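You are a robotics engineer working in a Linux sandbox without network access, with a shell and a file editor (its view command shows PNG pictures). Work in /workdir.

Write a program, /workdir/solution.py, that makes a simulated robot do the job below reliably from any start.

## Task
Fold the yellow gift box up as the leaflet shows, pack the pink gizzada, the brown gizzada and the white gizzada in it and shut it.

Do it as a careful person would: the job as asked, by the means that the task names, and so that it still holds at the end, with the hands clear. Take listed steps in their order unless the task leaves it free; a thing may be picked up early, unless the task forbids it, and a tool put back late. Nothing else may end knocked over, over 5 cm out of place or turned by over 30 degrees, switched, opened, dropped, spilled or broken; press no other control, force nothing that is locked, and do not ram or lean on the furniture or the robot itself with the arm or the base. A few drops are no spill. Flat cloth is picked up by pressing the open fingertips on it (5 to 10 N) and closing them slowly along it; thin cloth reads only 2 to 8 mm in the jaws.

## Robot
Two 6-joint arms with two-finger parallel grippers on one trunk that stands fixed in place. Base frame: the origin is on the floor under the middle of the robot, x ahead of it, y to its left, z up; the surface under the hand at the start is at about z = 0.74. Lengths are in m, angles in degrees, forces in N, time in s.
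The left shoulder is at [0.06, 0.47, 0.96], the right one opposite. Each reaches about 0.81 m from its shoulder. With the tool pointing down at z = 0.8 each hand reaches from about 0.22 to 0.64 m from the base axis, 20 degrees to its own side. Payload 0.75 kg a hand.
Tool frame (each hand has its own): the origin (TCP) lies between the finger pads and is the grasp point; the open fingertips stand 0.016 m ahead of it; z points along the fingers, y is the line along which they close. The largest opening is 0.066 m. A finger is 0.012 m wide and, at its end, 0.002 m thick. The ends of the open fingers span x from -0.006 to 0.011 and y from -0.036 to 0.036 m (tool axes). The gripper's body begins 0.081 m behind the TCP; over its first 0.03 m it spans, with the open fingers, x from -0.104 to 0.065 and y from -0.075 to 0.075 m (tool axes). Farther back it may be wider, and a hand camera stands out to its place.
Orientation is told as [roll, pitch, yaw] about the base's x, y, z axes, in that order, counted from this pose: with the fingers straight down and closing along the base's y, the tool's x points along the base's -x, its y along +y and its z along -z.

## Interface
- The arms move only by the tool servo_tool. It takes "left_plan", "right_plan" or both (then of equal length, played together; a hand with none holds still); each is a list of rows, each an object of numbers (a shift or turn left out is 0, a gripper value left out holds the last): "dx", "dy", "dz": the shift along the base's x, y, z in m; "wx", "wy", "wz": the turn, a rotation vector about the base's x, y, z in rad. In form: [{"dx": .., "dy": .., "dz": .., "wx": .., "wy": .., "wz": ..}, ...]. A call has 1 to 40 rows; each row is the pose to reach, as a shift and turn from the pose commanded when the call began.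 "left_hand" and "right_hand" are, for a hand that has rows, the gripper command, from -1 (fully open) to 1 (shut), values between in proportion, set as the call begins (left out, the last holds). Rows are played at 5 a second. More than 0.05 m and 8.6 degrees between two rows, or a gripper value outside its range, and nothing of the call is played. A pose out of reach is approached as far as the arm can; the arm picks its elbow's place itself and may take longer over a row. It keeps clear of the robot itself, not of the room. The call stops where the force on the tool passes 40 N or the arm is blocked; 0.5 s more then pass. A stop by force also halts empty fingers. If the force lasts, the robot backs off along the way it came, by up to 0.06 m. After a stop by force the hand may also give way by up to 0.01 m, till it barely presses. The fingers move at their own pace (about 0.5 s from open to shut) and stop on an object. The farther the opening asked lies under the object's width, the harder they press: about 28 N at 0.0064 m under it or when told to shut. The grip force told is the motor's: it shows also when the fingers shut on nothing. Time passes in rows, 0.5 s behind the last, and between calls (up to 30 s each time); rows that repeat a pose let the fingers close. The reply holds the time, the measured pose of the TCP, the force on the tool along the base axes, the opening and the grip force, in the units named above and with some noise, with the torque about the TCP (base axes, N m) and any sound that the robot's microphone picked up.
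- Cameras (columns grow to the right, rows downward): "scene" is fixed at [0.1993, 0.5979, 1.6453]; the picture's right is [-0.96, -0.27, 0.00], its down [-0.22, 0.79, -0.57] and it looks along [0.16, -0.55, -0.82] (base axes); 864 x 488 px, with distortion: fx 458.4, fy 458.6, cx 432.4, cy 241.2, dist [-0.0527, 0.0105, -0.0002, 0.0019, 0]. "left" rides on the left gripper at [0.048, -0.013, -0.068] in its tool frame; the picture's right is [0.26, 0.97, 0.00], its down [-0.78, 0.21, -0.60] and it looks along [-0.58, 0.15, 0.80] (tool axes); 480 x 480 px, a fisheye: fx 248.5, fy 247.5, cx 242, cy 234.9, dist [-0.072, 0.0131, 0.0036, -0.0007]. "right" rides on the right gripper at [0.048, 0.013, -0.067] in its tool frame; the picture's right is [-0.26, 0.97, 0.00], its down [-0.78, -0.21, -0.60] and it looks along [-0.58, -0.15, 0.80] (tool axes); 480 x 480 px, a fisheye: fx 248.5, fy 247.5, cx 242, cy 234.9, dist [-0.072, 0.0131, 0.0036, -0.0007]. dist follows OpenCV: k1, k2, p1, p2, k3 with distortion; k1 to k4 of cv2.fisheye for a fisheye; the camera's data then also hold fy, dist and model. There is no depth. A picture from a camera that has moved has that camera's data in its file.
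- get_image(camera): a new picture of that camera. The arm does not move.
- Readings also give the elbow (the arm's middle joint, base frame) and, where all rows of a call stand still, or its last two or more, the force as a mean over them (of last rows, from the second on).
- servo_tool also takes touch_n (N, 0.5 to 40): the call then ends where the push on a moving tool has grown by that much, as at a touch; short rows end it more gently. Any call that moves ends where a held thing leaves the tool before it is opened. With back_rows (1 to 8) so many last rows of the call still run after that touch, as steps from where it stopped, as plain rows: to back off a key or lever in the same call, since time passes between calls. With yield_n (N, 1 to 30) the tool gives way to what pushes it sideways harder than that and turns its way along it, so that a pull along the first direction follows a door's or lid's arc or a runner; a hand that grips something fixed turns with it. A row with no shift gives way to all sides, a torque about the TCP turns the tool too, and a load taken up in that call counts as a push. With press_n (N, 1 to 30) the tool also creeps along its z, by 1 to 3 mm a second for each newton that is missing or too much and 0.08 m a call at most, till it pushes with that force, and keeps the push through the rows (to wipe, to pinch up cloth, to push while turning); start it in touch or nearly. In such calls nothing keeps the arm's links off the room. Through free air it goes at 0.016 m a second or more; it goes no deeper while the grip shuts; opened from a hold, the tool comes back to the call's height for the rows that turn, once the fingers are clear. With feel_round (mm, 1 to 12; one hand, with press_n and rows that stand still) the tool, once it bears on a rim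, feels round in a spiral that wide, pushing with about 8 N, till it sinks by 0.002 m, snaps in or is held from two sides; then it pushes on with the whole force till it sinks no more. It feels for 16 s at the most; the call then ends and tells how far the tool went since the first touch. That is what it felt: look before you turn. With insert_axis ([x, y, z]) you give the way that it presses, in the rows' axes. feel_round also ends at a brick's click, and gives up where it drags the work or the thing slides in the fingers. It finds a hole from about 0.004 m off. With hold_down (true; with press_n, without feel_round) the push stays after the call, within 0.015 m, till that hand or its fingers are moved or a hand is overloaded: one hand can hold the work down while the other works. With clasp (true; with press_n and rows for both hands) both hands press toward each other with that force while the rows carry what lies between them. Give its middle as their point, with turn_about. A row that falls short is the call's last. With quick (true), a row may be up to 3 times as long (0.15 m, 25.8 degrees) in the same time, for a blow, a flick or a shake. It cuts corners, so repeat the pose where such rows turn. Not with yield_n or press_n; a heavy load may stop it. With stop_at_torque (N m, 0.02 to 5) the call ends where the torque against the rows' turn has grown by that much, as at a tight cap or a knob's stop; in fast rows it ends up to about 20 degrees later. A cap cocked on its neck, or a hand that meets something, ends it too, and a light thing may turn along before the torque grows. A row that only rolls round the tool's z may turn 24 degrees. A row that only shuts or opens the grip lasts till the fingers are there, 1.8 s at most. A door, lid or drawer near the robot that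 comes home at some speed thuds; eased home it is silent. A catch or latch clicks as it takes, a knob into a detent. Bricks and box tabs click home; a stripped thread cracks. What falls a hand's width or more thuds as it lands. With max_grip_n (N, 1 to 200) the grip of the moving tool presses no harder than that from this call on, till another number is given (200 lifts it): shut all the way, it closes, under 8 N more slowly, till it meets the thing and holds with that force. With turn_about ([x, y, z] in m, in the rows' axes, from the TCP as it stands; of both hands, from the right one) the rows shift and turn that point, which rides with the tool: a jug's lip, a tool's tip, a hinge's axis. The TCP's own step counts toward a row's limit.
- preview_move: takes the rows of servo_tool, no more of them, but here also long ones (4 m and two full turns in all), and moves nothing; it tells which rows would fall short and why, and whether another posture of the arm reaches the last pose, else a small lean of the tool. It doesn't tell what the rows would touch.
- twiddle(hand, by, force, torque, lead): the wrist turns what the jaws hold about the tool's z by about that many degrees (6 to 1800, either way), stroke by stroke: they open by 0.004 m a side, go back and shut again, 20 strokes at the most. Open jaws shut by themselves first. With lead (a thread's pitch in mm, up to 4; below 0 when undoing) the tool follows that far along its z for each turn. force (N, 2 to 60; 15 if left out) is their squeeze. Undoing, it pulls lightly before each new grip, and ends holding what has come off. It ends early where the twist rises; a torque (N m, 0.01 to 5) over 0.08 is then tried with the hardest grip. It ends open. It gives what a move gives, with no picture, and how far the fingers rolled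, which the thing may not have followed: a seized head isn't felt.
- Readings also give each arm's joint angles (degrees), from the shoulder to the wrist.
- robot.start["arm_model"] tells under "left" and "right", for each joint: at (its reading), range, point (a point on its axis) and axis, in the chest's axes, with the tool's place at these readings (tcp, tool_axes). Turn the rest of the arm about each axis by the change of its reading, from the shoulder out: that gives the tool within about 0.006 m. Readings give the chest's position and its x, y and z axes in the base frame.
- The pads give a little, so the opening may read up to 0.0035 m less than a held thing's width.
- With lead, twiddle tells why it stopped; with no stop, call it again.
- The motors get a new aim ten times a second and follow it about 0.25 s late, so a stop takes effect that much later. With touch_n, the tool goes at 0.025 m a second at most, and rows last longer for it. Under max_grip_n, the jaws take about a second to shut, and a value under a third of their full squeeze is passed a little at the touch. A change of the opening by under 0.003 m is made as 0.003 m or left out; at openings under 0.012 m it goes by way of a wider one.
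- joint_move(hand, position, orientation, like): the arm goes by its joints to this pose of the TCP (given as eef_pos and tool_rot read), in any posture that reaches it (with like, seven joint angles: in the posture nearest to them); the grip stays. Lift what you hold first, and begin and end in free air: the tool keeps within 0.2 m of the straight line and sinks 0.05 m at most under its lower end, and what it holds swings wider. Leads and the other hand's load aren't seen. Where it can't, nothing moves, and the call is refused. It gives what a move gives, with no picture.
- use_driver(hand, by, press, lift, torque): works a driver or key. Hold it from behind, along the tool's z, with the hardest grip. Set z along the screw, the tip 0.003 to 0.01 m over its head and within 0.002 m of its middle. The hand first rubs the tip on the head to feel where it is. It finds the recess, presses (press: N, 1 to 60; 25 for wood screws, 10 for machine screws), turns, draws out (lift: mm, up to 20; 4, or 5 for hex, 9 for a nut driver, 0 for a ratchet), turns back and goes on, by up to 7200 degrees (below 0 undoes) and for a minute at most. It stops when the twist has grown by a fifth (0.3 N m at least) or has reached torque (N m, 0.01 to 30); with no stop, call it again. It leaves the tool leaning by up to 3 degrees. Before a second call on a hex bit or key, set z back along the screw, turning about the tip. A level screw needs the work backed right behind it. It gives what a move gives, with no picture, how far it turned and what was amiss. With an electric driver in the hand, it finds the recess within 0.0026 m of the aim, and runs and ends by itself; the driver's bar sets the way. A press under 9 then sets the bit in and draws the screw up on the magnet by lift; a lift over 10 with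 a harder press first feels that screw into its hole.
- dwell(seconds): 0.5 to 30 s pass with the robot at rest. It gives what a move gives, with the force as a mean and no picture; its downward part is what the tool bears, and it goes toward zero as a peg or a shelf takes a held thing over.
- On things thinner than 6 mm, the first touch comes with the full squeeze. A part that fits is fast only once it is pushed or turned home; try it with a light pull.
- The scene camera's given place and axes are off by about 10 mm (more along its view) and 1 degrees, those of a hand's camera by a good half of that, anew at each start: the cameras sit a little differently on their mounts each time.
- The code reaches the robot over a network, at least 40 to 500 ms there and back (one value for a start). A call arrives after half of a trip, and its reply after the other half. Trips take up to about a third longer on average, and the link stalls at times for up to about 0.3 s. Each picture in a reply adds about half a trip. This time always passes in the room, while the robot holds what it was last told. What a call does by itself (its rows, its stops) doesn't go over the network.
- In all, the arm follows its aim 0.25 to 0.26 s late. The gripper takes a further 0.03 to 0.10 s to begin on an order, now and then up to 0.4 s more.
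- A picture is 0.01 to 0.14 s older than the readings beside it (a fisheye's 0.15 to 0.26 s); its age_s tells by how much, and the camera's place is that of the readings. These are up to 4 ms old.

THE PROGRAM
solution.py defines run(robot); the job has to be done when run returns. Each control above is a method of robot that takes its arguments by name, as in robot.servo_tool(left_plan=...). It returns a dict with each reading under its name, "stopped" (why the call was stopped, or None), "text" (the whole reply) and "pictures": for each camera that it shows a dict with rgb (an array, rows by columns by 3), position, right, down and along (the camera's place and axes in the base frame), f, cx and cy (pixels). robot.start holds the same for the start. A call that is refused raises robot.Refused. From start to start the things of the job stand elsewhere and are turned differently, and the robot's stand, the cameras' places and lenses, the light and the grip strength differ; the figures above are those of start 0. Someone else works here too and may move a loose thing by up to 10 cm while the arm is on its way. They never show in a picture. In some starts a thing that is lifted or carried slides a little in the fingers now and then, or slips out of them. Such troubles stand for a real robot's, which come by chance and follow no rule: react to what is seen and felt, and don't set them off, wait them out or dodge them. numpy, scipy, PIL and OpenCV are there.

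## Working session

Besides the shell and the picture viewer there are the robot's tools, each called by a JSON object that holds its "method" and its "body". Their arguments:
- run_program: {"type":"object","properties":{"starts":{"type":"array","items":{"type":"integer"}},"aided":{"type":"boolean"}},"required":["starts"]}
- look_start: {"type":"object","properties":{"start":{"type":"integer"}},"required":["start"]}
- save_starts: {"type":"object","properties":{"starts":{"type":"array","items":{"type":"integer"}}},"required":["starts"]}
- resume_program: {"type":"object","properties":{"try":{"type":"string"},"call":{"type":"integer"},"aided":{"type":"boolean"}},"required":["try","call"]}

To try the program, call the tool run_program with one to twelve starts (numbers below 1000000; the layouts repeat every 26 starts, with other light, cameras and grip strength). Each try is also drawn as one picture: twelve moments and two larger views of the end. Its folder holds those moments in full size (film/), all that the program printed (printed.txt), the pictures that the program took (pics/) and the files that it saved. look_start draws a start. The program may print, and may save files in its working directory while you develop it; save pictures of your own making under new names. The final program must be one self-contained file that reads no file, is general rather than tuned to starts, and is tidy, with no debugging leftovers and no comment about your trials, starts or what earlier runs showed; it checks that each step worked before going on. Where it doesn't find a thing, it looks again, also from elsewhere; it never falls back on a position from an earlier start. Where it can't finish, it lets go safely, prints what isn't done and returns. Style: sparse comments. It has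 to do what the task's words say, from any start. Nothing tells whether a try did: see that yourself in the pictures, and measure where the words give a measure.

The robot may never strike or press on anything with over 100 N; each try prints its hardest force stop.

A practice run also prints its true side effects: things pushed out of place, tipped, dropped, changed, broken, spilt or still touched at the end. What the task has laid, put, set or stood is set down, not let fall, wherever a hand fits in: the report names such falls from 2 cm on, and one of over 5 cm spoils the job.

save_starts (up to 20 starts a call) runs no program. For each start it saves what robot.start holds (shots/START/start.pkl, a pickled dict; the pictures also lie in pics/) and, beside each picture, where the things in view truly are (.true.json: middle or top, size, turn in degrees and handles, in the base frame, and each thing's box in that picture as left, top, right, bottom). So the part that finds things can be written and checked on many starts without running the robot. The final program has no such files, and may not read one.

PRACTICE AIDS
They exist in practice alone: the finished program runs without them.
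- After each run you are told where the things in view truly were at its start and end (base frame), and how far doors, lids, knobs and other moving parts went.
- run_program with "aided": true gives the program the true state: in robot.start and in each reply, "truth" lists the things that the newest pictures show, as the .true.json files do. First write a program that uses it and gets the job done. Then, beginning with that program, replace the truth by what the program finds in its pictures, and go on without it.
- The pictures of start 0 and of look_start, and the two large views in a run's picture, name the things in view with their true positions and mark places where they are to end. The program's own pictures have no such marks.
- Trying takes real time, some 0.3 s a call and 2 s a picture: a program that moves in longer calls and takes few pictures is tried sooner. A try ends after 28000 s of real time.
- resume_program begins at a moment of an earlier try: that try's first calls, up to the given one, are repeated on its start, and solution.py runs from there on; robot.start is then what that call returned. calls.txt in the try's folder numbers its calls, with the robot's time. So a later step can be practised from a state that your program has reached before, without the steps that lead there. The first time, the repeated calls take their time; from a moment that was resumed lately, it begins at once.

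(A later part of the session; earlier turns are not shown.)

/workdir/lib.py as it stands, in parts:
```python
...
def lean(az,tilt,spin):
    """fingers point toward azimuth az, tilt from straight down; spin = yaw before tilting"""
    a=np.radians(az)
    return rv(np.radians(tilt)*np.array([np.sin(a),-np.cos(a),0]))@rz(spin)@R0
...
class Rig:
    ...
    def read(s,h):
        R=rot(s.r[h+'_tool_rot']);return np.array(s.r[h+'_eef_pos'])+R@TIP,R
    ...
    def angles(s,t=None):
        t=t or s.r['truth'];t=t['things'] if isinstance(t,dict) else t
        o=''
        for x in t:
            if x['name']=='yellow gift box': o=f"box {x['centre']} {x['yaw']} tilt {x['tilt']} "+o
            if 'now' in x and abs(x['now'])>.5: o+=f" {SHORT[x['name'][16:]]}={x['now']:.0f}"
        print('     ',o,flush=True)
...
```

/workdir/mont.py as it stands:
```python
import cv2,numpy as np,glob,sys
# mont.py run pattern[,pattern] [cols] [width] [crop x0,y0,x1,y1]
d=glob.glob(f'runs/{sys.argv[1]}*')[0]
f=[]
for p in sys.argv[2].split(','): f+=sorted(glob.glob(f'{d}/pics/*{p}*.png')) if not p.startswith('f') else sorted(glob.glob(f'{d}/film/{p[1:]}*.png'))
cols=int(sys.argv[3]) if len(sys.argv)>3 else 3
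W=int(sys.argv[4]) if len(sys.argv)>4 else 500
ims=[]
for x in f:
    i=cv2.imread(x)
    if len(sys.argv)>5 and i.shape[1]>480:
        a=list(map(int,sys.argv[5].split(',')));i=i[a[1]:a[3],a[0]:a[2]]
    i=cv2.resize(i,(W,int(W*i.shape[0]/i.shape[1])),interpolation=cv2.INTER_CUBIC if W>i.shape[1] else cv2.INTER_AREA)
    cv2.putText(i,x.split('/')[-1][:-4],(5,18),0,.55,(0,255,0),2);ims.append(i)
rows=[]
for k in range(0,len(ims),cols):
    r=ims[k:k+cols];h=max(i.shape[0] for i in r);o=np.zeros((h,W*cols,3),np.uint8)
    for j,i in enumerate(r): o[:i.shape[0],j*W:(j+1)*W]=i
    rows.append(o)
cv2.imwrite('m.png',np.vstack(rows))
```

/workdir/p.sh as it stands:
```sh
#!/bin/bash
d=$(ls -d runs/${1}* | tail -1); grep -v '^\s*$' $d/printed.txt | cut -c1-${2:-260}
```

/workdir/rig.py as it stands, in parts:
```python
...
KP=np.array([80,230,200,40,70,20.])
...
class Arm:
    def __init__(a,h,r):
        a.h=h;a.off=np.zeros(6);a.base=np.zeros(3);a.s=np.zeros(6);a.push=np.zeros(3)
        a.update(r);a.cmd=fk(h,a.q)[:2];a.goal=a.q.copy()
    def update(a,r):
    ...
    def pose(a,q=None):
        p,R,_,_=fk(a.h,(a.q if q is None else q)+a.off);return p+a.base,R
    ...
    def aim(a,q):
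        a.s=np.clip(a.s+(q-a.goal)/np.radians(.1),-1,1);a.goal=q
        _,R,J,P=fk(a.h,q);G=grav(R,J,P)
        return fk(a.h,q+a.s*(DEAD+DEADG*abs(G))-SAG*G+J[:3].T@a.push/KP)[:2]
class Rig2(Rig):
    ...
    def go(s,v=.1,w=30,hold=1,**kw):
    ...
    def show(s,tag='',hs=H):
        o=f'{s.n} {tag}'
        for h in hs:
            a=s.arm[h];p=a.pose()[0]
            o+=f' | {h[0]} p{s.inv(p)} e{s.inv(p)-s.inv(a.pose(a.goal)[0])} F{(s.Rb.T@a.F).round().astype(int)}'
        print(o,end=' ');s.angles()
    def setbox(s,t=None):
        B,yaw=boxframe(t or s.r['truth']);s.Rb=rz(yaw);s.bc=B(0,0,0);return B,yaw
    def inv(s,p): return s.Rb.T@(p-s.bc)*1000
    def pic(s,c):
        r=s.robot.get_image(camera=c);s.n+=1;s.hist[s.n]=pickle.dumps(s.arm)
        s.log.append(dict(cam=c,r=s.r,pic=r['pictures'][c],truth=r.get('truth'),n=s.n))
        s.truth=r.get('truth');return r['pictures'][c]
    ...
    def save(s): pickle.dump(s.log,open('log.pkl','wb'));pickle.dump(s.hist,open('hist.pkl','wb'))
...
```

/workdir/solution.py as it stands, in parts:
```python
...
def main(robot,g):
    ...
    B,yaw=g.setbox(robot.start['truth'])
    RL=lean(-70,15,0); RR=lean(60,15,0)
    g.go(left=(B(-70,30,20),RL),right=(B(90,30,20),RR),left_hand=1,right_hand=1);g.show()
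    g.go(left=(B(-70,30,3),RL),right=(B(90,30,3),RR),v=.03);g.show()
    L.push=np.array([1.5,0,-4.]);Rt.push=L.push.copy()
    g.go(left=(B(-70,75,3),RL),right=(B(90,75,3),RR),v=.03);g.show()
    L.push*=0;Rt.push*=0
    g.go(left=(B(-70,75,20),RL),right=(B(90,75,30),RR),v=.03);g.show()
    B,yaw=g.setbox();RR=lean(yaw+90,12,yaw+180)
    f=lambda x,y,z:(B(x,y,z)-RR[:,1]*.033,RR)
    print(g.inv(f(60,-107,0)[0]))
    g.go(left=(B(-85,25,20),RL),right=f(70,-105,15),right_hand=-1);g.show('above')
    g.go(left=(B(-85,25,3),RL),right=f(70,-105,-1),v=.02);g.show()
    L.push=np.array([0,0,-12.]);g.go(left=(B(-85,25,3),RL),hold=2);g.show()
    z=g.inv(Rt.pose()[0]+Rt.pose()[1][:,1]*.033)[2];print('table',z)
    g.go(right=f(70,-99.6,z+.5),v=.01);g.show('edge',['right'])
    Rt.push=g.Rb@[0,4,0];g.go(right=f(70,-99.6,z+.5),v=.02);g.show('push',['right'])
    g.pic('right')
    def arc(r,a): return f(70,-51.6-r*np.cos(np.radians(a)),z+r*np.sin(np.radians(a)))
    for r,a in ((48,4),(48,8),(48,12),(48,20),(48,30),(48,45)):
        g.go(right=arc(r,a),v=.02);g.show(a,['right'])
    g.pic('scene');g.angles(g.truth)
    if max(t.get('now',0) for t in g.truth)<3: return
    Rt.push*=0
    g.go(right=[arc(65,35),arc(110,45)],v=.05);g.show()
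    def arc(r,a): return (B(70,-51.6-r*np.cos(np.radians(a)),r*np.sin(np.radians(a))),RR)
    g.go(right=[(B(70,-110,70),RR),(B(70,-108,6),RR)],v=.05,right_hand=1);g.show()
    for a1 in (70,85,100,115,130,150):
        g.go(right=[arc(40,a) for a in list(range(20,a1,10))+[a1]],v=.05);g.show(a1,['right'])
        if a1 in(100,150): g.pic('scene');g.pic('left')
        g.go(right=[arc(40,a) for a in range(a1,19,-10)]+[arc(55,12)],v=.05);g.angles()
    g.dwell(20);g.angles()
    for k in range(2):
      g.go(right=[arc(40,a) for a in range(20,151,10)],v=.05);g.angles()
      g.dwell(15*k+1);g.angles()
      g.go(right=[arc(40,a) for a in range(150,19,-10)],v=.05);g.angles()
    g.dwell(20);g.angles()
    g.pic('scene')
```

```bash
cd /workdir && python3 - <<'EOF'
import cv2,glob,numpy as np
a=cv2.imread(glob.glob('runs/012_start22/pics/012_right.png')[0]);b=cv2.imread(glob.glob('runs/008_start22/pics/00[89]_right.png')[0])
cv2.imwrite('m.png',np.hstack([cv2.resize(x,None,fx=1.6,fy=1.6,interpolation=cv2.INTER_CUBIC) for x in (a,b)]))
EOF
```

```text
Traceback (most recent call last):
  File "<stdin>", line 2, in <module>
IndexError: list index out of range
```

View /workdir/m.png

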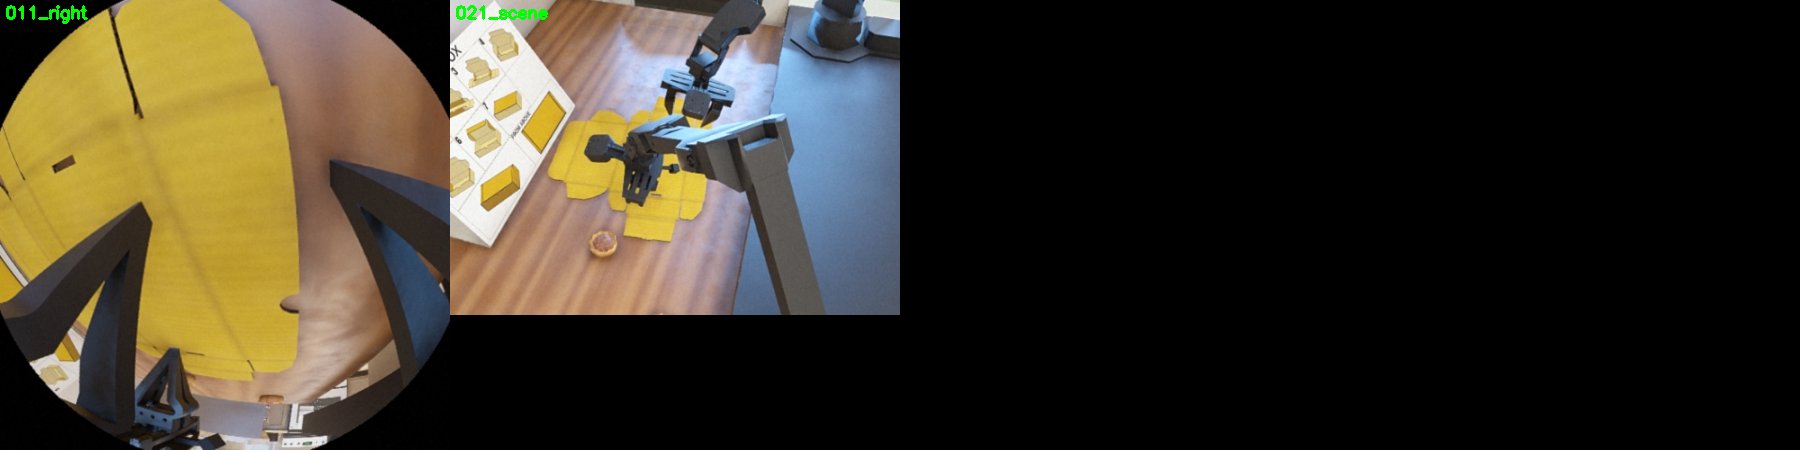

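```bash
cd /workdir && ls runs/012_start22/pics runs/008_start22/pics | grep png; python3 mont.py 012 '01?_right' 1 900
```

```text
000_left.png
000_right.png
000_scene.png
009_right.png
011_scene.png
018_scene.png
021_scene.png
000_left.png
000_right.png
000_scene.png
015_right.png
024_scene.png
```

View /workdir/m.png

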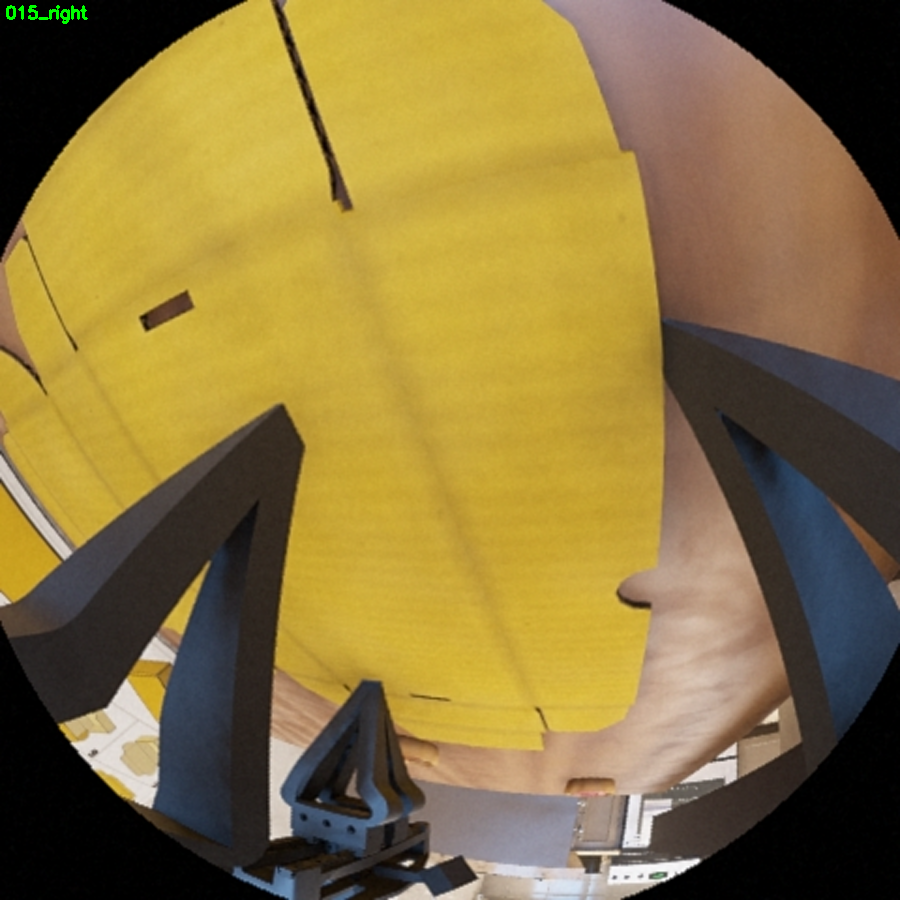

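```bash
cd /workdir && python3 - <<'EOF'
s=open('solution.py').read()
s=s.replace("right=f(70,-105,-1),v=.02)","right=f(70,-104,-5),v=.02)")
s=s.replace("""    g.go(right=f(70,-99.6,z+.5),v=.01);g.show('edge',['right'])
    Rt.push=g.Rb@[0,4,0];g.go(right=f(70,-99.6,z+.5),v=.02);g.show('push',['right'])
    g.pic('right')
""","""    Rt.push=g.Rb@[0,1,-1];g.go(right=f(70,-99,z),v=.01);g.show('edge',['right'])
    Rt.push=g.Rb@[0,6,-1];g.go(right=f(70,-99,z),v=.02);g.show('push',['right'])
    g.pic('right');Rt.push=g.Rb@[0,6,0]
""")
s=s.replace("""        g.go(right=arc(r,a),v=.02);g.show(a,['right'])""","""        if a==20: Rt.push*=.3
        g.go(right=arc(r,a),v=.01 if a<15 else .03);g.show(a,['right'])""")
open('solution.py','w').write(s)
EOF
```

```text
(no output)
```

{"method": "run_program", "body": {"starts": [22], "aided": true}}

```text
start 22: the program ran to its end; ended at 29 s after 19 calls; force stops 0; side effects: gift box is still touched; picture: runs/013_start22/film.png
truly, at the start (base frame, m): yellow gift box middle [0.337, -0.035, 0.741], turned -88.0 degrees; pink gizzada middle [0.285, 0.345, 0.749], turned -114.0 degrees; yellow gift box inside top [0.341, -0.035, 0.743], turned -88.0 degrees; brown gizzada middle [0.434, 0.212, 0.749], turned -131.0 degrees; white gizzada middle [0.42, -0.29, 0.749], turned 139.0 degrees; yellow gift box right outer wall middle [0.341, -0.167, 0.741], turned to -0.0 degrees (shut 90.0, open 0.0); yellow gift box right front ear middle [0.267, -0.165, 0.741], turned to -0.0 degrees (shut 90.0, open 0.0); yellow gift box right wall top middle [0.342, -0.195, 0.741], turned to 0.0 degrees (shut 90.0, open 0.0); yellow gift box left inner wall middle [0.33, 0.151, 0.741], turned to 0.0 degrees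 (shut 90.0, open 0.0); yellow gift box right inner wall middle [0.343, -0.221, 0.741], turned to 0.0 degrees (shut 90.0, open 0.0); yellow gift box left wall top middle [0.331, 0.125, 0.741], turned to 0.0 degrees (shut 90.0, open 0.0); yellow gift box right back ear middle [0.415, -0.159, 0.741], turned to 0.0 degrees (shut 90.0, open 0.0); yellow gift box front wall middle [0.261, -0.038, 0.741], turned to 0.0 degrees (shut 90.0, open 0.0); yellow gift box left back ear middle [0.406, 0.095, 0.741], turned to 0.0 degrees (shut 90.0, open 0.0); yellow gift box left outer wall middle [0.332, 0.098, 0.741], turned to -0.0 degrees (shut 90.0, open 0.0); yellow gift box back wall middle [0.412, -0.032, 0.741], turned to -0.0 degrees (shut 90.0, open 0.0)
truly, at the end (base frame, m): yellow gift box middle [0.381, -0.034, 0.741], turned -86.0 degrees; pink gizzada middle [0.285, 0.345, 0.749], turned -114.0 degrees; yellow gift box inside top [0.385, -0.033, 0.743], turned -86.0 degrees; brown gizzada middle [0.434, 0.212, 0.749], turned -131.0 degrees; white gizzada middle [0.42, -0.29, 0.749], turned 139.0 degrees; yellow gift box left outer wall middle [0.372, 0.098, 0.742], turned to 0.0 degrees (shut 90.0, open 0.0); yellow gift box left back ear middle [0.446, 0.098, 0.742], turned to 0.0 degrees (shut 90.0, open 0.0); yellow gift box left wall top middle [0.37, 0.126, 0.742], turned to -0.0 degrees (shut 90.0, open 0.0); yellow gift box right front ear middle [0.316, -0.166, 0.742], turned to 0.0 degrees (shut 90.0, open 0.0); yellow gift box front wall middle [0.306, -0.039, 0.742], turned to 0.0 degrees (shut 90.0, open 0.0); yellow gift box left inner wall middle [0.368, 0.152, 0.742], turned to -0.0 degrees (shut 90.0, open 0.0); yellow gift box right outer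 wall middle [0.39, -0.166, 0.742], turned to 0.0 degrees (shut 90.0, open 0.0); yellow gift box back wall middle [0.457, -0.029, 0.742], turned to 0.0 degrees (shut 90.0, open 0.0); yellow gift box left front ear middle [0.299, 0.088, 0.742], turned to 0.0 degrees (shut 90.0, open 0.0); yellow gift box right wall top middle [0.392, -0.193, 0.742], turned to -0.0 degrees (shut 90.0, open 0.0); yellow gift box left lid wing middle [0.524, 0.09, 0.742], turned to 0.0 degrees (shut 90.0, open 0.0)
truly, parts that move: yellow gift box right outer wall turns from 90 (shut) to 0 (open) degrees: -0 at the start, -0 to -0 on the way, 0 at the end; yellow gift box right front ear turns from 90 (shut) to 0 (open) degrees: -0 at the start, -0 to -0 on the way, 0 at the end; yellow gift box right wall top turns from 90 (shut) to 0 (open) degrees: 0 at the start, 0 to 0 on the way, -0 at the end; yellow gift box left inner wall turns from 90 (shut) to 0 (open) degrees: 0 at the start, 0 to 0 on the way, -0 at the end; yellow gift box right inner wall turns from 90 (shut) to 0 (open) degrees: 0 at the start, 0 to 0 on the way, -0 at the end; yellow gift box left wall top turns from 90 (shut) to 0 (open) degrees: 0 at the start, 0 to 0 on the way, -0 at the end; yellow gift box right back ear turns from 90 (shut) to 0 (open) degrees: 0 at the start, 0 to 0 on the way, 0 at the end; yellow gift box front wall turns from 90 (shut) to 0 (open) degrees: 0 at the start, 0 to 0.1 on the way, 0 at the end
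```

```bash
cd /workdir && ./p.sh 013 | tail -n +7
```

```text
8  | l p[-85.8  24.5   3.9] e[-0.8 -0.5  0.9] F[-1 -2  3] | r p[ 70.1 -72.8   6.4] e[ 0.1 -1.1  4.6] F[10 -7 13]       box [0.379, -0.034, 0.741] -87.0 tilt 0 
9  | l p[-85.5  24.4   3.2] e[-0.5 -0.6  0.2] F[ 0 -1 16] | r p[ 70.  -72.7   6.4] e[-0.  -1.   4.6] F[ 9 -6 12]       box [0.379, -0.034, 0.741] -87.0 tilt 0 
table -0.5155653732120679
10 edge | r p[ 70.9 -66.8   8.2] e[ 0.9 -0.1  1.9] F[ 3 -3 -3]       box [0.379, -0.034, 0.741] -87.0 tilt 0 
11 push | r p[ 76.5 -51.8  10.1] e[ 6.5 15.   3.7] F[-1  0 -4]       box [0.381, -0.034, 0.741] -86.0 tilt 0 
13 4 | r p[ 76.9 -51.6  13.2] e[ 6.9 15.6  3.5] F[ 0  1 -5]       box [0.381, -0.034, 0.741] -86.0 tilt 0 
14 8 | r p[ 77.2 -51.7  16.2] e[ 7.2 15.2  3.1] F[ 0  1 -5]       box [0.381, -0.034, 0.741] -86.0 tilt 0 
15 12 | r p[ 76.7 -51.6  20.2] e[ 6.7 14.7  3.9] F[ 1 -2 -5]       box [0.381, -0.034, 0.741] -86.0 tilt 0 
16 20 | r p[ 72.5 -58.5  24.2] e[2.5 5.9 1.4] F[ 0 -1 -5]       box [0.381, -0.034, 0.741] -86.0 tilt 0 
17 30 | r p[ 71.4 -57.   31.5] e[1.4 3.9 1.1] F[ 0 -1 -5]       box [0.381, -0.034, 0.741] -86.0 tilt 0 
18 45 | r p[ 71.9 -48.6  41.9] e[1.9 4.7 1.6] F[ 1 -1 -5]       box [0.381, -0.034, 0.741] -86.0 tilt 0 
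      box [0.381, -0.034, 0.741] -86.0 tilt 0 
```

```bash
cd /workdir && python3 - <<'EOF'
s=open('solution.py').read()
a=s.index("    z=g.inv(Rt.pose()");b=s.index("    g.pic('scene');g.angles(g.truth)")
s=s[:a]+"""    z=g.inv(Rt.pose()[0]+Rt.pose()[1][:,1]*.033)[2];print('table',z)
    J=fk('right',Rt.q)[2][:3];print('K',g.Rb.T@np.linalg.inv(J/KP@J.T)@g.Rb/1000)
    def arc(r,a): return f(70,-51.6-r*np.cos(np.radians(a)),z+r*np.sin(np.radians(a)))
    for down in (3,4,5,6):
        Rt.push=g.Rb@[0,2,-down];g.go(right=f(70,-99,z),v=.01);g.show('edge',['right'])
        Rt.push=g.Rb@[0,7,-down];g.go(right=f(70,-99,z),v=.02);g.show('push',['right'])
        Rt.push=g.Rb@[0,7,0]
        g.go(right=arc(48,8),v=.01);g.show(8,['right'])
        if max(t.get('now',0) for t in g.r['truth'])>3: break
        Rt.push*=0;g.go(right=[f(70,-104,10),f(70,-104,-3)],v=.02)
    else: return
    for r,a in ((48,12),(48,20),(48,30),(48,45)):
        if a==20: Rt.push*=.3
        g.go(right=arc(r,a),v=.01 if a<15 else .03);g.show(a,['right'])
"""+s[b:]
open('solution.py','w').write(s)
EOF
```

```text
(no output)
```

{"method": "run_program", "body": {"starts": [22], "aided": true}}

```text
start 22: the program ran to its end; ended at 43 s after 25 calls; force stops 0; side effects: gift box is still touched; picture: runs/014_start22/film.png
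truly, at the start (base frame, m): yellow gift box middle [0.337, -0.035, 0.741], turned -88.0 degrees; pink gizzada middle [0.285, 0.345, 0.749], turned -114.0 degrees; yellow gift box inside top [0.341, -0.035, 0.743], turned -88.0 degrees; brown gizzada middle [0.434, 0.212, 0.749], turned -131.0 degrees; white gizzada middle [0.42, -0.29, 0.749], turned 139.0 degrees; yellow gift box right outer wall middle [0.341, -0.167, 0.741], turned to -0.0 degrees (shut 90.0, open 0.0); yellow gift box right front ear middle [0.267, -0.165, 0.741], turned to -0.0 degrees (shut 90.0, open 0.0); yellow gift box right wall top middle [0.342, -0.195, 0.741], turned to 0.0 degrees (shut 90.0, open 0.0); yellow gift box left inner wall middle [0.33, 0.151, 0.741], turned to 0.0 degrees (shut 90.0, open 0.0); yellow gift box right inner wall middle [0.343, -0.221, 0.741], turned to 0.0 degrees (shut 90.0, open 0.0); yellow gift box left wall top middle [0.331, 0.125, 0.741], turned to 0.0 degrees (shut 90.0, open 0.0); yellow gift box right back ear middle [0.415, -0.159, 0.741], turned to 0.0 degrees (shut 90.0, open 0.0); yellow gift box front wall middle [0.261, -0.038, 0.741], turned to 0.0 degrees (shut 90.0, open 0.0); yellow gift box left back ear middle [0.406, 0.095, 0.741], turned to 0.0 degrees (shut 90.0, open 0.0); yellow gift box left outer wall middle [0.332, 0.098, 0.741], turned to -0.0 degrees (shut 90.0, open 0.0); yellow gift box back wall middle [0.412, -0.032, 0.741], turned to -0.0 degrees (shut 90.0, open 0.0)
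truly, at the end (base frame, m): yellow gift box middle [0.388, -0.034, 0.741], turned -82.0 degrees; pink gizzada middle [0.285, 0.345, 0.749], turned -114.0 degrees; yellow gift box inside top [0.392, -0.033, 0.743], turned -82.0 degrees; brown gizzada middle [0.434, 0.212, 0.749], turned -131.0 degrees; white gizzada middle [0.42, -0.29, 0.749], turned 139.0 degrees; yellow gift box left outer wall middle [0.37, 0.097, 0.742], turned to 0.0 degrees (shut 90.0, open 0.0); yellow gift box left back ear middle [0.444, 0.102, 0.742], turned to 0.0 degrees (shut 90.0, open 0.0); yellow gift box front wall middle [0.313, -0.044, 0.742], turned to 1.3 degrees (shut 90.0, open 0.0); yellow gift box right front ear middle [0.332, -0.17, 0.742], turned to 0.0 degrees (shut 90.0, open 0.0); yellow gift box left wall top middle [0.366, 0.124, 0.742], turned to -0.0 degrees (shut 90.0, open 0.0); yellow gift box left inner wall middle [0.363, 0.151, 0.742], turned to -0.0 degrees (shut 90.0, open 0.0); yellow gift box back wall middle [0.463, -0.024, 0.742], turned to 0.0 degrees (shut 90.0, open 0.0); yellow gift box left front ear middle [0.297, 0.082, 0.742], turned to 0.0 degrees (shut 90.0, open 0.0); yellow gift box right outer wall middle [0.406, -0.165, 0.742], turned to 0.0 degrees (shut 90.0, open 0.0); yellow gift box left lid wing middle [0.522, 0.099, 0.742], turned to 0.0 degrees (shut 90.0, open 0.0); yellow gift box right wall top middle [0.409, -0.192, 0.742], turned to -0.0 degrees (shut 90.0, open 0.0)
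truly, parts that move: yellow gift box right outer wall turns from 90 (shut) to 0 (open) degrees: -0 at the start, -0 to -0 on the way, 0 at the end; yellow gift box right front ear turns from 90 (shut) to 0 (open) degrees: -0 at the start, -0 to -0 on the way, 0 at the end; yellow gift box right wall top turns from 90 (shut) to 0 (open) degrees: 0 at the start, 0 to 0 on the way, -0 at the end; yellow gift box left inner wall turns from 90 (shut) to 0 (open) degrees: 0 at the start, 0 to 0 on the way, -0 at the end; yellow gift box right inner wall turns from 90 (shut) to 0 (open) degrees: 0 at the start, 0 to 0 on the way, -0 at the end; yellow gift box left wall top turns from 90 (shut) to 0 (open) degrees: 0 at the start, 0 to 0 on the way, -0 at the end; yellow gift box right back ear turns from 90 (shut) to 0 (open) degrees: 0 at the start, 0 to 0 on the way, 0 at the end; yellow gift box front wall turns from 90 (shut) to 0 (open) degrees: 0 at the start, 0 to 1.3 on the way, 1.3 at the end
```

```bash
cd /workdir && ./p.sh 014 | tail -n +7
```

```text
8  | l p[-85.5  25.1   3.8] e[-0.5  0.1  0.8] F[-2 -2  4] | r p[ 70.  -73.1   6.5] e[-0.  -1.4  4.7] F[ 8 -6 12]       box [0.379, -0.034, 0.741] -87.0 tilt 0 
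9  | l p[-85.1  25.    3.3] e[-0.1 -0.   0.3] F[ 0  0 15] | r p[ 69.9 -73.    6.5] e[-0.1 -1.3  4.7] F[ 7 -6 11]       box [0.379, -0.034, 0.741] -87.0 tilt 0 
table -0.41792975958554457
K [[ 0.7 -0.4  0.6]
 [-0.4  0.7 -0.6]
 [ 0.6 -0.6  1.6]]
10 edge | r p[ 71.2 -66.4   8.2] e[1.2 0.3 1.8] F[ 4 -4 -2]       box [0.379, -0.034, 0.741] -87.0 tilt 0 
11 push | r p[ 74.1 -58.6   9.2] e[4.1 8.1 2.8] F[ 0 -4 -2]       box [0.383, -0.034, 0.741] -85.0 tilt 0 
12 8 | r p[ 77.7 -49.8  16.5] e[ 7.7 17.1  3.3] F[ 2 -1 -5]       box [0.383, -0.034, 0.741] -85.0 tilt 0 
14 edge | r p[ 68.8 -72.3   6. ] e[-1.2 -5.5 -0.5] F[ 6 -9  8]       box [0.383, -0.034, 0.741] -85.0 tilt 0 
15 push | r p[ 69.4 -68.8   6.4] e[-0.6 -2.1 -0. ] F[  5 -12   8]       box [0.383, -0.034, 0.741] -85.0 tilt 0 
16 8 | r p[ 75.2 -50.2  17.8] e[ 5.2 16.6  4.7] F[-1 -1 -4]       box [0.386, -0.034, 0.741] -83.0 tilt 0 
18 edge | r p[ 68.5 -72.5   6. ] e[-1.5 -5.8 -0.4] F[  7 -10  11]       box [0.386, -0.034, 0.741] -83.0 tilt 0 
19 push | r p[ 68.9 -70.7   6.4] e[-1.1 -4.   0. ] F[  6 -14  12]       box [0.386, -0.034, 0.741] -83.0 tilt 0 
20 8 | r p[ 76.4 -50.6  17.4] e[ 6.4 16.2  4.2] F[ 1 -1 -4]       box [0.387, -0.034, 0.741] -83.0 tilt 0  F=1
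22 edge | r p[ 69.2 -71.7   6.3] e[-0.8 -5.  -0.1] F[  8 -10  12]       box [0.387, -0.034, 0.741] -83.0 tilt 0  F=1
23 push | r p[ 68.9 -71.2   6.2] e[-1.1 -4.5 -0.2] F[  5 -12   9]       box [0.387, -0.034, 0.741] -83.0 tilt 0  F=1
24 8 | r p[ 77.4 -50.3  17.4] e[ 7.4 16.6  4.3] F[ 1 -1 -5]       box [0.388, -0.034, 0.741] -82.0 tilt 0  F=1
```

```bash
cd /workdir && python3 - <<'EOF'
s=open('rig.py').read()
s=s.replace("a.push=np.zeros(3)\n","a.push=np.zeros(3);a.at=np.zeros(3)\n")
s=s.replace("J[:3].T@a.push/KP","J.T@np.r_[a.push,np.cross(R@a.at,a.push)]/KP")
open('rig.py','w').write(s)
s=open('solution.py').read()
a=s.index("    B,yaw=g.setbox();RR");b=s.index("    g.pic('scene');g.angles(g.truth)")
s=s[:a]+"""    B,yaw=g.setbox()
    def f(y,z,th,w=66):
        R=lean(yaw+90,th,yaw+180);return (B(70,y,z)+R[:,1]*w/2000,R)
    print(g.inv(f(-38,3,2)[0]))
    g.go(left=(B(-85,25,20),RL),right=f(-38,15,2),right_hand=-1);g.show('above')
    g.go(left=(B(-85,25,3),RL),right=f(-38,1.5,2),v=.02);g.show()
    L.push=np.array([0,0,-10.]);Rt.push=np.array([0,0,-12.]);Rt.at=np.array([0,-.033,0]);g.go(left=(B(-85,25,3),RL),right=f(-38,1.5,2),hold=2);g.show()
    g.go(right=f(-38,1.5,2,61),right_hand=1,max_grip_n=7,hold=8);g.show(f'grip {Rt.width}',['right']);g.pic('right')
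    for th in (-3,-8,-15,-22):
        g.go(right=f(-38,1.5,th,61),w=10);g.show(f'{th} {Rt.width}',['right'])
    g.pic('right')
"""+s[b:]
a=s.index("    Rt.push*=0\n    g.go(right=[arc(65");b=s.index("    for a1 in (70")
s=s[:a]+"""    Rt.push*=0;RR=f(0,0,-22)[1];w=Rt.width
    def arc(r,a,R): return (B(70,-51.6-r*np.cos(np.radians(a)),1.5+r*np.sin(np.radians(a)))-R[:,1]*w/2,R)
    g.go(right=[arc(48,a,f(0,0,th)[1]) for a,th in((35,-15),(45,-5),(55,5),(65,12))],v=.03,right_hand=1-2*w/.066);g.show(hs=['right'])
    RR=f(0,0,12)[1]
    g.go(right=[arc(60,45,RR),arc(110,55,RR)],v=.05);g.show(hs=['right'])
    w=0
    def arc(r,a): return (B(70,-51.6-r*np.cos(np.radians(a)),r*np.sin(np.radians(a))),RR)
    g.go(right=[(B(70,-115,70),RR),(B(70,-112,6),RR)],v=.05,right_hand=1,max_grip_n=200);g.show(hs=['right'])
    g.go(right=[arc(55,12),arc(55,25),arc(55,45)],v=.05);g.show(hs=['right'])
"""+s[b:]
s=s.replace("range(20,a1,10)","range(40,a1,10)").replace("range(a1,19,-10)]+[arc(55,12)]","range(a1,39,-10)]+[arc(50,25)]")
open('solution.py','w').write(s)
EOF
```

```text
(no output)
```

{"method": "run_program", "body": {"starts": [22], "aided": true}}

```text
start 22: the program ran to its end; ended at 27 s after 17 calls; force stops 0; side effects: gift box is still touched; picture: runs/015_start22/film.png
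truly, at the start (base frame, m): yellow gift box middle [0.337, -0.035, 0.741], turned -88.0 degrees; pink gizzada middle [0.285, 0.345, 0.749], turned -114.0 degrees; yellow gift box inside top [0.341, -0.035, 0.743], turned -88.0 degrees; brown gizzada middle [0.434, 0.212, 0.749], turned -131.0 degrees; white gizzada middle [0.42, -0.29, 0.749], turned 139.0 degrees; yellow gift box right outer wall middle [0.341, -0.167, 0.741], turned to -0.0 degrees (shut 90.0, open 0.0); yellow gift box right front ear middle [0.267, -0.165, 0.741], turned to -0.0 degrees (shut 90.0, open 0.0); yellow gift box right wall top middle [0.342, -0.195, 0.741], turned to 0.0 degrees (shut 90.0, open 0.0); yellow gift box left inner wall middle [0.33, 0.151, 0.741], turned to 0.0 degrees (shut 90.0, open 0.0); yellow gift box right inner wall middle [0.343, -0.221, 0.741], turned to 0.0 degrees (shut 90.0, open 0.0); yellow gift box left wall top middle [0.331, 0.125, 0.741], turned to 0.0 degrees (shut 90.0, open 0.0); yellow gift box right back ear middle [0.415, -0.159, 0.741], turned to 0.0 degrees (shut 90.0, open 0.0); yellow gift box front wall middle [0.261, -0.038, 0.741], turned to 0.0 degrees (shut 90.0, open 0.0); yellow gift box left back ear middle [0.406, 0.095, 0.741], turned to 0.0 degrees (shut 90.0, open 0.0); yellow gift box left outer wall middle [0.332, 0.098, 0.741], turned to -0.0 degrees (shut 90.0, open 0.0); yellow gift box back wall middle [0.412, -0.032, 0.741], turned to -0.0 degrees (shut 90.0, open 0.0)
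truly, at the end (base frame, m): yellow gift box middle [0.378, -0.034, 0.741], turned -88.0 degrees; pink gizzada middle [0.285, 0.345, 0.749], turned -114.0 degrees; yellow gift box inside top [0.382, -0.033, 0.743], turned -88.0 degrees; brown gizzada middle [0.434, 0.212, 0.749], turned -131.0 degrees; white gizzada middle [0.42, -0.29, 0.749], turned 139.0 degrees; yellow gift box left outer wall middle [0.373, 0.099, 0.742], turned to 0.0 degrees (shut 90.0, open 0.0); yellow gift box right front ear middle [0.309, -0.164, 0.742], turned to 0.0 degrees (shut 90.0, open 0.0); yellow gift box left back ear middle [0.447, 0.096, 0.742], turned to 0.0 degrees (shut 90.0, open 0.0); yellow gift box left wall top middle [0.372, 0.126, 0.742], turned to -0.0 degrees (shut 90.0, open 0.0); yellow gift box front wall middle [0.303, -0.037, 0.742], turned to 0.0 degrees (shut 90.0, open 0.0); yellow gift box right outer wall middle [0.384, -0.166, 0.742], turned to 0.0 degrees (shut 90.0, open 0.0); yellow gift box left inner wall middle [0.371, 0.153, 0.742], turned to -0.0 degrees (shut 90.0, open 0.0); yellow gift box back wall middle [0.454, -0.03, 0.742], turned to 0.0 degrees (shut 90.0, open 0.0); yellow gift box right wall top middle [0.385, -0.193, 0.742], turned to -0.0 degrees (shut 90.0, open 0.0); yellow gift box left front ear middle [0.299, 0.09, 0.742], turned to 0.0 degrees (shut 90.0, open 0.0); yellow gift box right inner wall middle [0.386, -0.22, 0.742], turned to -0.0 degrees (shut 90.0, open 0.0)
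truly, parts that move: yellow gift box right outer wall turns from 90 (shut) to 0 (open) degrees: -0 at the start, -0 to -0 on the way, 0 at the end; yellow gift box right front ear turns from 90 (shut) to 0 (open) degrees: -0 at the start, -0 to -0 on the way, 0 at the end; yellow gift box right wall top turns from 90 (shut) to 0 (open) degrees: 0 at the start, 0 to 0 on the way, -0 at the end; yellow gift box left inner wall turns from 90 (shut) to 0 (open) degrees: 0 at the start, 0 to 0 on the way, -0 at the end; yellow gift box right inner wall turns from 90 (shut) to 0 (open) degrees: 0 at the start, 0 to 0 on the way, -0 at the end; yellow gift box left wall top turns from 90 (shut) to 0 (open) degrees: 0 at the start, 0 to 0 on the way, -0 at the end; yellow gift box right back ear turns from 90 (shut) to 0 (open) degrees: 0 at the start, 0 to 0 on the way, 0 at the end; yellow gift box front wall turns from 90 (shut) to 0 (open) degrees: 0 at the start, 0 to 13 on the way, 0 at the end
```

```bash
cd /workdir && ./p.sh 015 | tail -n +5
```

```text
[ 70.  -71.    1.8]
7 above | l p[-84.   24.3  19.4] e[ 1.  -0.7 -0.6] F[ 9  5 -5] | r p[ 70.6 -72.6  13. ] e[ 0.6 -1.6 -0.9] F[-2  3  1]       box [0.379, -0.034, 0.741] -87.0 tilt 0 
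8  | l p[-84.7  25.8   4.7] e[0.3 0.8 1.7] F[1 1 3] | r p[ 70.9 -72.4   1. ] e[ 0.9 -1.4  0.6] F[ 3 -1  6]       box [0.379, -0.034, 0.741] -87.0 tilt 0 
9  | l p[-84.8  25.8   3.2] e[0.2 0.8 0.2] F[ 3  2 13] | r p[ 71.2 -72.    0.9] e[ 1.2 -1.1  0.6] F[ 0  1 18]       box [0.379, -0.034, 0.741] -87.0 tilt 0 
10 grip 0.0597 | r p[ 71.  -69.4   0.9] e[ 1.  -1.   0.4] F[ 5 -4 17]       box [0.379, -0.034, 0.741] -87.0 tilt 0 
12 -3 0.0597 | r p[ 71.  -69.2   3.7] e[ 1.  -0.8  0.6] F[ 7 -6 19]       box [0.379, -0.034, 0.741] -87.0 tilt 0  F=7
13 -8 0.0593 | r p[ 71.2 -68.7   6.5] e[ 1.2 -0.5  0.8] F[ 7 -7 19]       box [0.379, -0.034, 0.741] -87.0 tilt 0  F=13
14 -15 0.0429 | r p[ 71.1 -61.4   7.8] e[ 1.1  6.1 -1.6] F[ 0  2 10]       box [0.379, -0.034, 0.741] -87.0 tilt 0 
15 -22 0.0217 | r p[ 74.9 -62.7   7. ] e[ 4.9  3.6 -5.9] F[ 7 -4  7]       box [0.378, -0.034, 0.741] -88.0 tilt 0 
      box [0.378, -0.034, 0.741] -88.0 tilt 0 
```

```bash
cd /workdir && sed -i "s/={x\['now'\]:.0f}/={x['now']:.1f}/" lib.py && python3 - <<'EOF'
s=open('solution.py').read()
s=s.replace("Rt.push=np.array([0,0,-12.])","Rt.push=np.array([0,0,-18.])").replace("max_grip_n=7","max_grip_n=13").replace("(-3,-8,-15,-22)","(-3,-6,-9,-12,-15,-18,-22)").replace(";g.pic('right')\n    for th","\n    for th")
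open('solution.py','w').write(s)
EOF
```

```text
(no output)
```

{"method": "run_program", "body": {"starts": [22], "aided": true}}

```text
start 22: the program ran to its end; ended at 32 s after 19 calls; force stops 0; side effects: gift box is still touched; gift box front is still touched; picture: runs/016_start22/film.png
truly, at the start (base frame, m): yellow gift box middle [0.337, -0.035, 0.741], turned -88.0 degrees; pink gizzada middle [0.285, 0.345, 0.749], turned -114.0 degrees; yellow gift box inside top [0.341, -0.035, 0.743], turned -88.0 degrees; brown gizzada middle [0.434, 0.212, 0.749], turned -131.0 degrees; white gizzada middle [0.42, -0.29, 0.749], turned 139.0 degrees; yellow gift box right outer wall middle [0.341, -0.167, 0.741], turned to -0.0 degrees (shut 90.0, open 0.0); yellow gift box right front ear middle [0.267, -0.165, 0.741], turned to -0.0 degrees (shut 90.0, open 0.0); yellow gift box right wall top middle [0.342, -0.195, 0.741], turned to 0.0 degrees (shut 90.0, open 0.0); yellow gift box left inner wall middle [0.33, 0.151, 0.741], turned to 0.0 degrees (shut 90.0, open 0.0); yellow gift box right inner wall middle [0.343, -0.221, 0.741], turned to 0.0 degrees (shut 90.0, open 0.0); yellow gift box left wall top middle [0.331, 0.125, 0.741], turned to 0.0 degrees (shut 90.0, open 0.0); yellow gift box right back ear middle [0.415, -0.159, 0.741], turned to 0.0 degrees (shut 90.0, open 0.0); yellow gift box front wall middle [0.261, -0.038, 0.741], turned to 0.0 degrees (shut 90.0, open 0.0); yellow gift box left back ear middle [0.406, 0.095, 0.741], turned to 0.0 degrees (shut 90.0, open 0.0); yellow gift box left outer wall middle [0.332, 0.098, 0.741], turned to -0.0 degrees (shut 90.0, open 0.0); yellow gift box back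 wall middle [0.412, -0.032, 0.741], turned to -0.0 degrees (shut 90.0, open 0.0)
truly, at the end (base frame, m): yellow gift box middle [0.376, -0.034, 0.741], turned -89.0 degrees; pink gizzada middle [0.285, 0.345, 0.749], turned -114.0 degrees; yellow gift box inside top [0.38, -0.034, 0.743], turned -89.0 degrees; brown gizzada middle [0.434, 0.212, 0.749], turned -131.0 degrees; white gizzada middle [0.42, -0.29, 0.749], turned 139.0 degrees; yellow gift box left outer wall middle [0.374, 0.099, 0.742], turned to 0.1 degrees (shut 90.0, open 0.0); yellow gift box right front ear middle [0.303, -0.162, 0.742], turned to 0.1 degrees (shut 90.0, open 0.0); yellow gift box left back ear middle [0.448, 0.094, 0.742], turned to 0.0 degrees (shut 90.0, open 0.0); yellow gift box left wall top middle [0.374, 0.126, 0.742], turned to -0.0 degrees (shut 90.0, open 0.0); yellow gift box right outer wall middle [0.377, -0.166, 0.742], turned to 0.0 degrees (shut 90.0, open 0.0); yellow gift box front wall middle [0.301, -0.035, 0.741], turned to 0.0 degrees (shut 90.0, open 0.0); yellow gift box right wall top middle [0.378, -0.194, 0.742], turned to 0.0 degrees (shut 90.0, open 0.0); yellow gift box left inner wall middle [0.374, 0.153, 0.742], turned to -0.0 degrees (shut 90.0, open 0.0); yellow gift box back wall middle [0.451, -0.033, 0.742], turned to 0.0 degrees (shut 90.0, open 0.0); yellow gift box left front ear middle [0.3, 0.092, 0.742], turned to 0.0 degrees (shut 90.0, open 0.0); yellow gift box right inner wall middle [0.378, -0.22, 0.742], turned to -0.0 degrees (shut 90.0, open 0.0)
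truly, parts that move: yellow gift box right outer wall turns from 90 (shut) to 0 (open) degrees: -0 at the start, -0 to 0.1 on the way, 0 at the end; yellow gift box right front ear turns from 90 (shut) to 0 (open) degrees: -0 at the start, -0 to 0.1 on the way, 0.1 at the end; yellow gift box right wall top turns from 90 (shut) to 0 (open) degrees: 0 at the start, 0 to 0 on the way, 0 at the end; yellow gift box left inner wall turns from 90 (shut) to 0 (open) degrees: 0 at the start, 0 to 0 on the way, -0 at the end; yellow gift box right inner wall turns from 90 (shut) to 0 (open) degrees: 0 at the start, 0 to 0 on the way, -0 at the end; yellow gift box left wall top turns from 90 (shut) to 0 (open) degrees: 0 at the start, 0 to 0 on the way, -0 at the end; yellow gift box right back ear turns from 90 (shut) to 0 (open) degrees: 0 at the start, 0 to 0 on the way, 0 at the end; yellow gift box front wall turns from 90 (shut) to 0 (open) degrees: 0 at the start, 0 to 13.9 on the way, 0 at the end
```

```bash
cd /workdir && ./p.sh 016 | tail -n +8
```

```text
9  | l p[-84.8  25.2   3.3] e[0.2 0.2 0.3] F[ 1  0 12] | r p[ 69.9 -71.6   0.8] e[-0.1 -0.6  0.5] F[ 1  1 23]       box [0.38, -0.034, 0.741] -88.0 tilt 0 
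10 grip 0.0589 | r p[ 69.7 -68.7   1.1] e[-0.3 -0.2  0.7] F[ 4 -3 22]       box [0.38, -0.034, 0.741] -88.0 tilt 0 
11 -3 0.0585 | r p[ 69.7 -68.6   3.6] e[-0.3 -0.2  0.5] F[ 6 -5 23]       box [0.38, -0.034, 0.741] -88.0 tilt 0  F=6.5
12 -6 0.0585 | r p[ 69.9 -68.3   5.5] e[-0.1  0.   0.8] F[ 7 -5 24]       box [0.38, -0.034, 0.741] -88.0 tilt 0  F=10.6
13 -9 0.0581 | r p[ 69.6 -68.1   6.8] e[-0.4  0.   0.6] F[ 6 -5 24]       box [0.38, -0.034, 0.741] -88.0 tilt 0  F=13.9
14 -12 0.0361 | r p[ 69.8 -60.1   6.1] e[-0.2  7.7 -1.7] F[-4  5 15]       box [0.379, -0.034, 0.741] -88.0 tilt 0 
15 -15 0.0008 | r p[ 73.6 -58.7   2.4] e[ 3.6  8.8 -7. ] F[-2  5 11]       box [0.376, -0.034, 0.741] -89.0 tilt 0 
16 -18 0.0008 | r p[ 74.  -60.3   2.6] e[ 4.   6.7 -8.4] F[ 4 -1 10]       box [0.376, -0.034, 0.741] -89.0 tilt 0 
17 -22 0.0004 | r p[ 77.8 -65.8   2.8] e[  7.8   0.5 -10.1] F[13 -8 13]       box [0.376, -0.034, 0.741] -89.0 tilt 0 
      box [0.376, -0.034, 0.741] -89.0 tilt 0 
```

```bash
cd /workdir && cat > solution.py <<'EOF'
import sys; sys.path.insert(0,'/workdir')
from rig import *
def run(robot):
  g=Rig2(robot,('016_start22',7))
  try: main(robot,g)
  finally: g.save();print('\n'*3+' '*3000)
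def ang(g,n): return [t['now'] for t in g.r['truth'] if SHORT.get(t['name'][16:])==n][0]
def main(robot,g):
    L,Rt=g.arm['left'],g.arm['right']
    B,yaw=g.setbox();RL=lean(-70,15,0)
    def f(y,z,th,w=66):
        R=lean(yaw+90,th,yaw+180);return (B(70,y,z)+R[:,1]*w/2000,R)
    T=lambda:(g.Rb.T@g.r['right_ft_torque']*100).round()
    g.go(left=(B(-85,25,3),RL));L.push=np.array([0,0,-10.]);g.go(left=(B(-85,25,3),RL))
    for N,th0,ths in ((3,3,(0,-2,-4,-6,-8,-10,-12,-15,-20)),(5,3,(-8,-10,-12,-15,-20)),(8,3,(-20,))):
        B,yaw=g.setbox();Rt.push*=0
        g.go(right=f(-38,12,th0),right_hand=-1,hold=3)
        g.go(right=f(-38,1.5,th0),v=.02)
        Rt.push=np.array([0,0,-12.]);Rt.at=np.array([0,-.02,0]);g.go(right=f(-38,1.5,th0),hold=2);g.show('down',['right'])
        Rt.at=np.array([0,-.033,0])
        g.go(right=f(-38,1.5,th0,61),right_hand=1,max_grip_n=N,hold=8);g.show(f'grip {Rt.width} {g.r["right_finger_force"]} {T()}',['right'])
        for th in ths:
            g.go(right=f(-38,1.5,th,61),w=25,hold=0);g.show(f'{th} {Rt.width} {T()}',['right'])
            if Rt.width<.05: break
        else: break
    g.pic('right')
EOF
cat runs/016_start22/calls.txt | cut -c1-150 | head -12
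```

```text
1 0.8 s joint_move
2 1.7 s joint_move
3 5.5 s servo_tool
4 6.9 s servo_tool
5 9.4 s servo_tool
6 11.3 s servo_tool
7 15.3 s servo_tool
8 17.1 s servo_tool
9 18.4 s servo_tool
10 21.0 s servo_tool
11 22.4 s servo_tool
12 24.1 s servo_tool
```

{"method": "resume_program", "body": {"try": "runs/016_start22", "call": 7, "aided": true}}

```text
start 22: the program ran to its end; ended at 46 s after 21 calls; force stops 0; side effects: gift box is still touched; gift box front is still touched; picture: runs/017_start22/film.png
truly, at the start (base frame, m): yellow gift box middle [0.337, -0.035, 0.741], turned -88.0 degrees; pink gizzada middle [0.285, 0.345, 0.749], turned -114.0 degrees; yellow gift box inside top [0.341, -0.035, 0.743], turned -88.0 degrees; brown gizzada middle [0.434, 0.212, 0.749], turned -131.0 degrees; white gizzada middle [0.42, -0.29, 0.749], turned 139.0 degrees; yellow gift box right outer wall middle [0.341, -0.167, 0.741], turned to -0.0 degrees (shut 90.0, open 0.0); yellow gift box right front ear middle [0.267, -0.165, 0.741], turned to -0.0 degrees (shut 90.0, open 0.0); yellow gift box right wall top middle [0.342, -0.195, 0.741], turned to 0.0 degrees (shut 90.0, open 0.0); yellow gift box left inner wall middle [0.33, 0.151, 0.741], turned to 0.0 degrees (shut 90.0, open 0.0); yellow gift box right inner wall middle [0.343, -0.221, 0.741], turned to 0.0 degrees (shut 90.0, open 0.0); yellow gift box left wall top middle [0.331, 0.125, 0.741], turned to 0.0 degrees (shut 90.0, open 0.0); yellow gift box right back ear middle [0.415, -0.159, 0.741], turned to 0.0 degrees (shut 90.0, open 0.0); yellow gift box front wall middle [0.261, -0.038, 0.741], turned to 0.0 degrees (shut 90.0, open 0.0); yellow gift box left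 back ear middle [0.406, 0.095, 0.741], turned to 0.0 degrees (shut 90.0, open 0.0); yellow gift box left outer wall middle [0.332, 0.098, 0.741], turned to -0.0 degrees (shut 90.0, open 0.0); yellow gift box back wall middle [0.412, -0.032, 0.741], turned to -0.0 degrees (shut 90.0, open 0.0)
truly, at the end (base frame, m): yellow gift box middle [0.381, -0.033, 0.741], turned -87.0 degrees; pink gizzada middle [0.285, 0.345, 0.749], turned -114.0 degrees; yellow gift box inside top [0.385, -0.032, 0.743], turned -87.0 degrees; brown gizzada middle [0.434, 0.212, 0.749], turned -131.0 degrees; white gizzada middle [0.42, -0.29, 0.749], turned 139.0 degrees; yellow gift box left outer wall middle [0.374, 0.1, 0.742], turned to 0.1 degrees (shut 90.0, open 0.0); yellow gift box left back ear middle [0.448, 0.098, 0.742], turned to 0.0 degrees (shut 90.0, open 0.0); yellow gift box right front ear middle [0.314, -0.163, 0.742], turned to 0.0 degrees (shut 90.0, open 0.0); yellow gift box front wall middle [0.306, -0.037, 0.742], turned to 1.7 degrees (shut 90.0, open 0.0); yellow gift box left wall top middle [0.373, 0.127, 0.742], turned to -0.0 degrees (shut 90.0, open 0.0); yellow gift box right outer wall middle [0.389, -0.165, 0.742], turned to 0.1 degrees (shut 90.0, open 0.0); yellow gift box back wall middle [0.457, -0.028, 0.742], turned to 0.0 degrees (shut 90.0, open 0.0); yellow gift box left inner wall middle [0.371, 0.154, 0.742], turned to -0.0 degrees (shut 90.0, open 0.0); yellow gift box right wall top middle [0.39, -0.192, 0.742], turned to -0.0 degrees (shut 90.0, open 0.0); yellow gift box left front ear middle [0.3, 0.09, 0.742], turned to 0.0 degrees (shut 90.0, open 0.0); yellow gift box left lid wing middle [0.525, 0.09, 0.742], turned to 0.0 degrees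 (shut 90.0, open 0.0)
truly, parts that move: yellow gift box right outer wall turns from 90 (shut) to 0 (open) degrees: -0 at the start, -0 to 0.1 on the way, 0.1 at the end; yellow gift box right front ear turns from 90 (shut) to 0 (open) degrees: -0 at the start, -0 to -0 on the way, 0 at the end; yellow gift box right wall top turns from 90 (shut) to 0 (open) degrees: 0 at the start, 0 to 0 on the way, -0 at the end; yellow gift box left inner wall turns from 90 (shut) to 0 (open) degrees: 0 at the start, 0 to 0 on the way, -0 at the end; yellow gift box right inner wall turns from 90 (shut) to 0 (open) degrees: 0 at the start, 0 to 0 on the way, -0 at the end; yellow gift box left wall top turns from 90 (shut) to 0 (open) degrees: 0 at the start, 0 to 0 on the way, -0 at the end; yellow gift box right back ear turns from 90 (shut) to 0 (open) degrees: 0 at the start, 0 to 0 on the way, 0 at the end; yellow gift box front wall turns from 90 (shut) to 0 (open) degrees: 0 at the start, 0 to 7.6 on the way, 1.7 at the end
```

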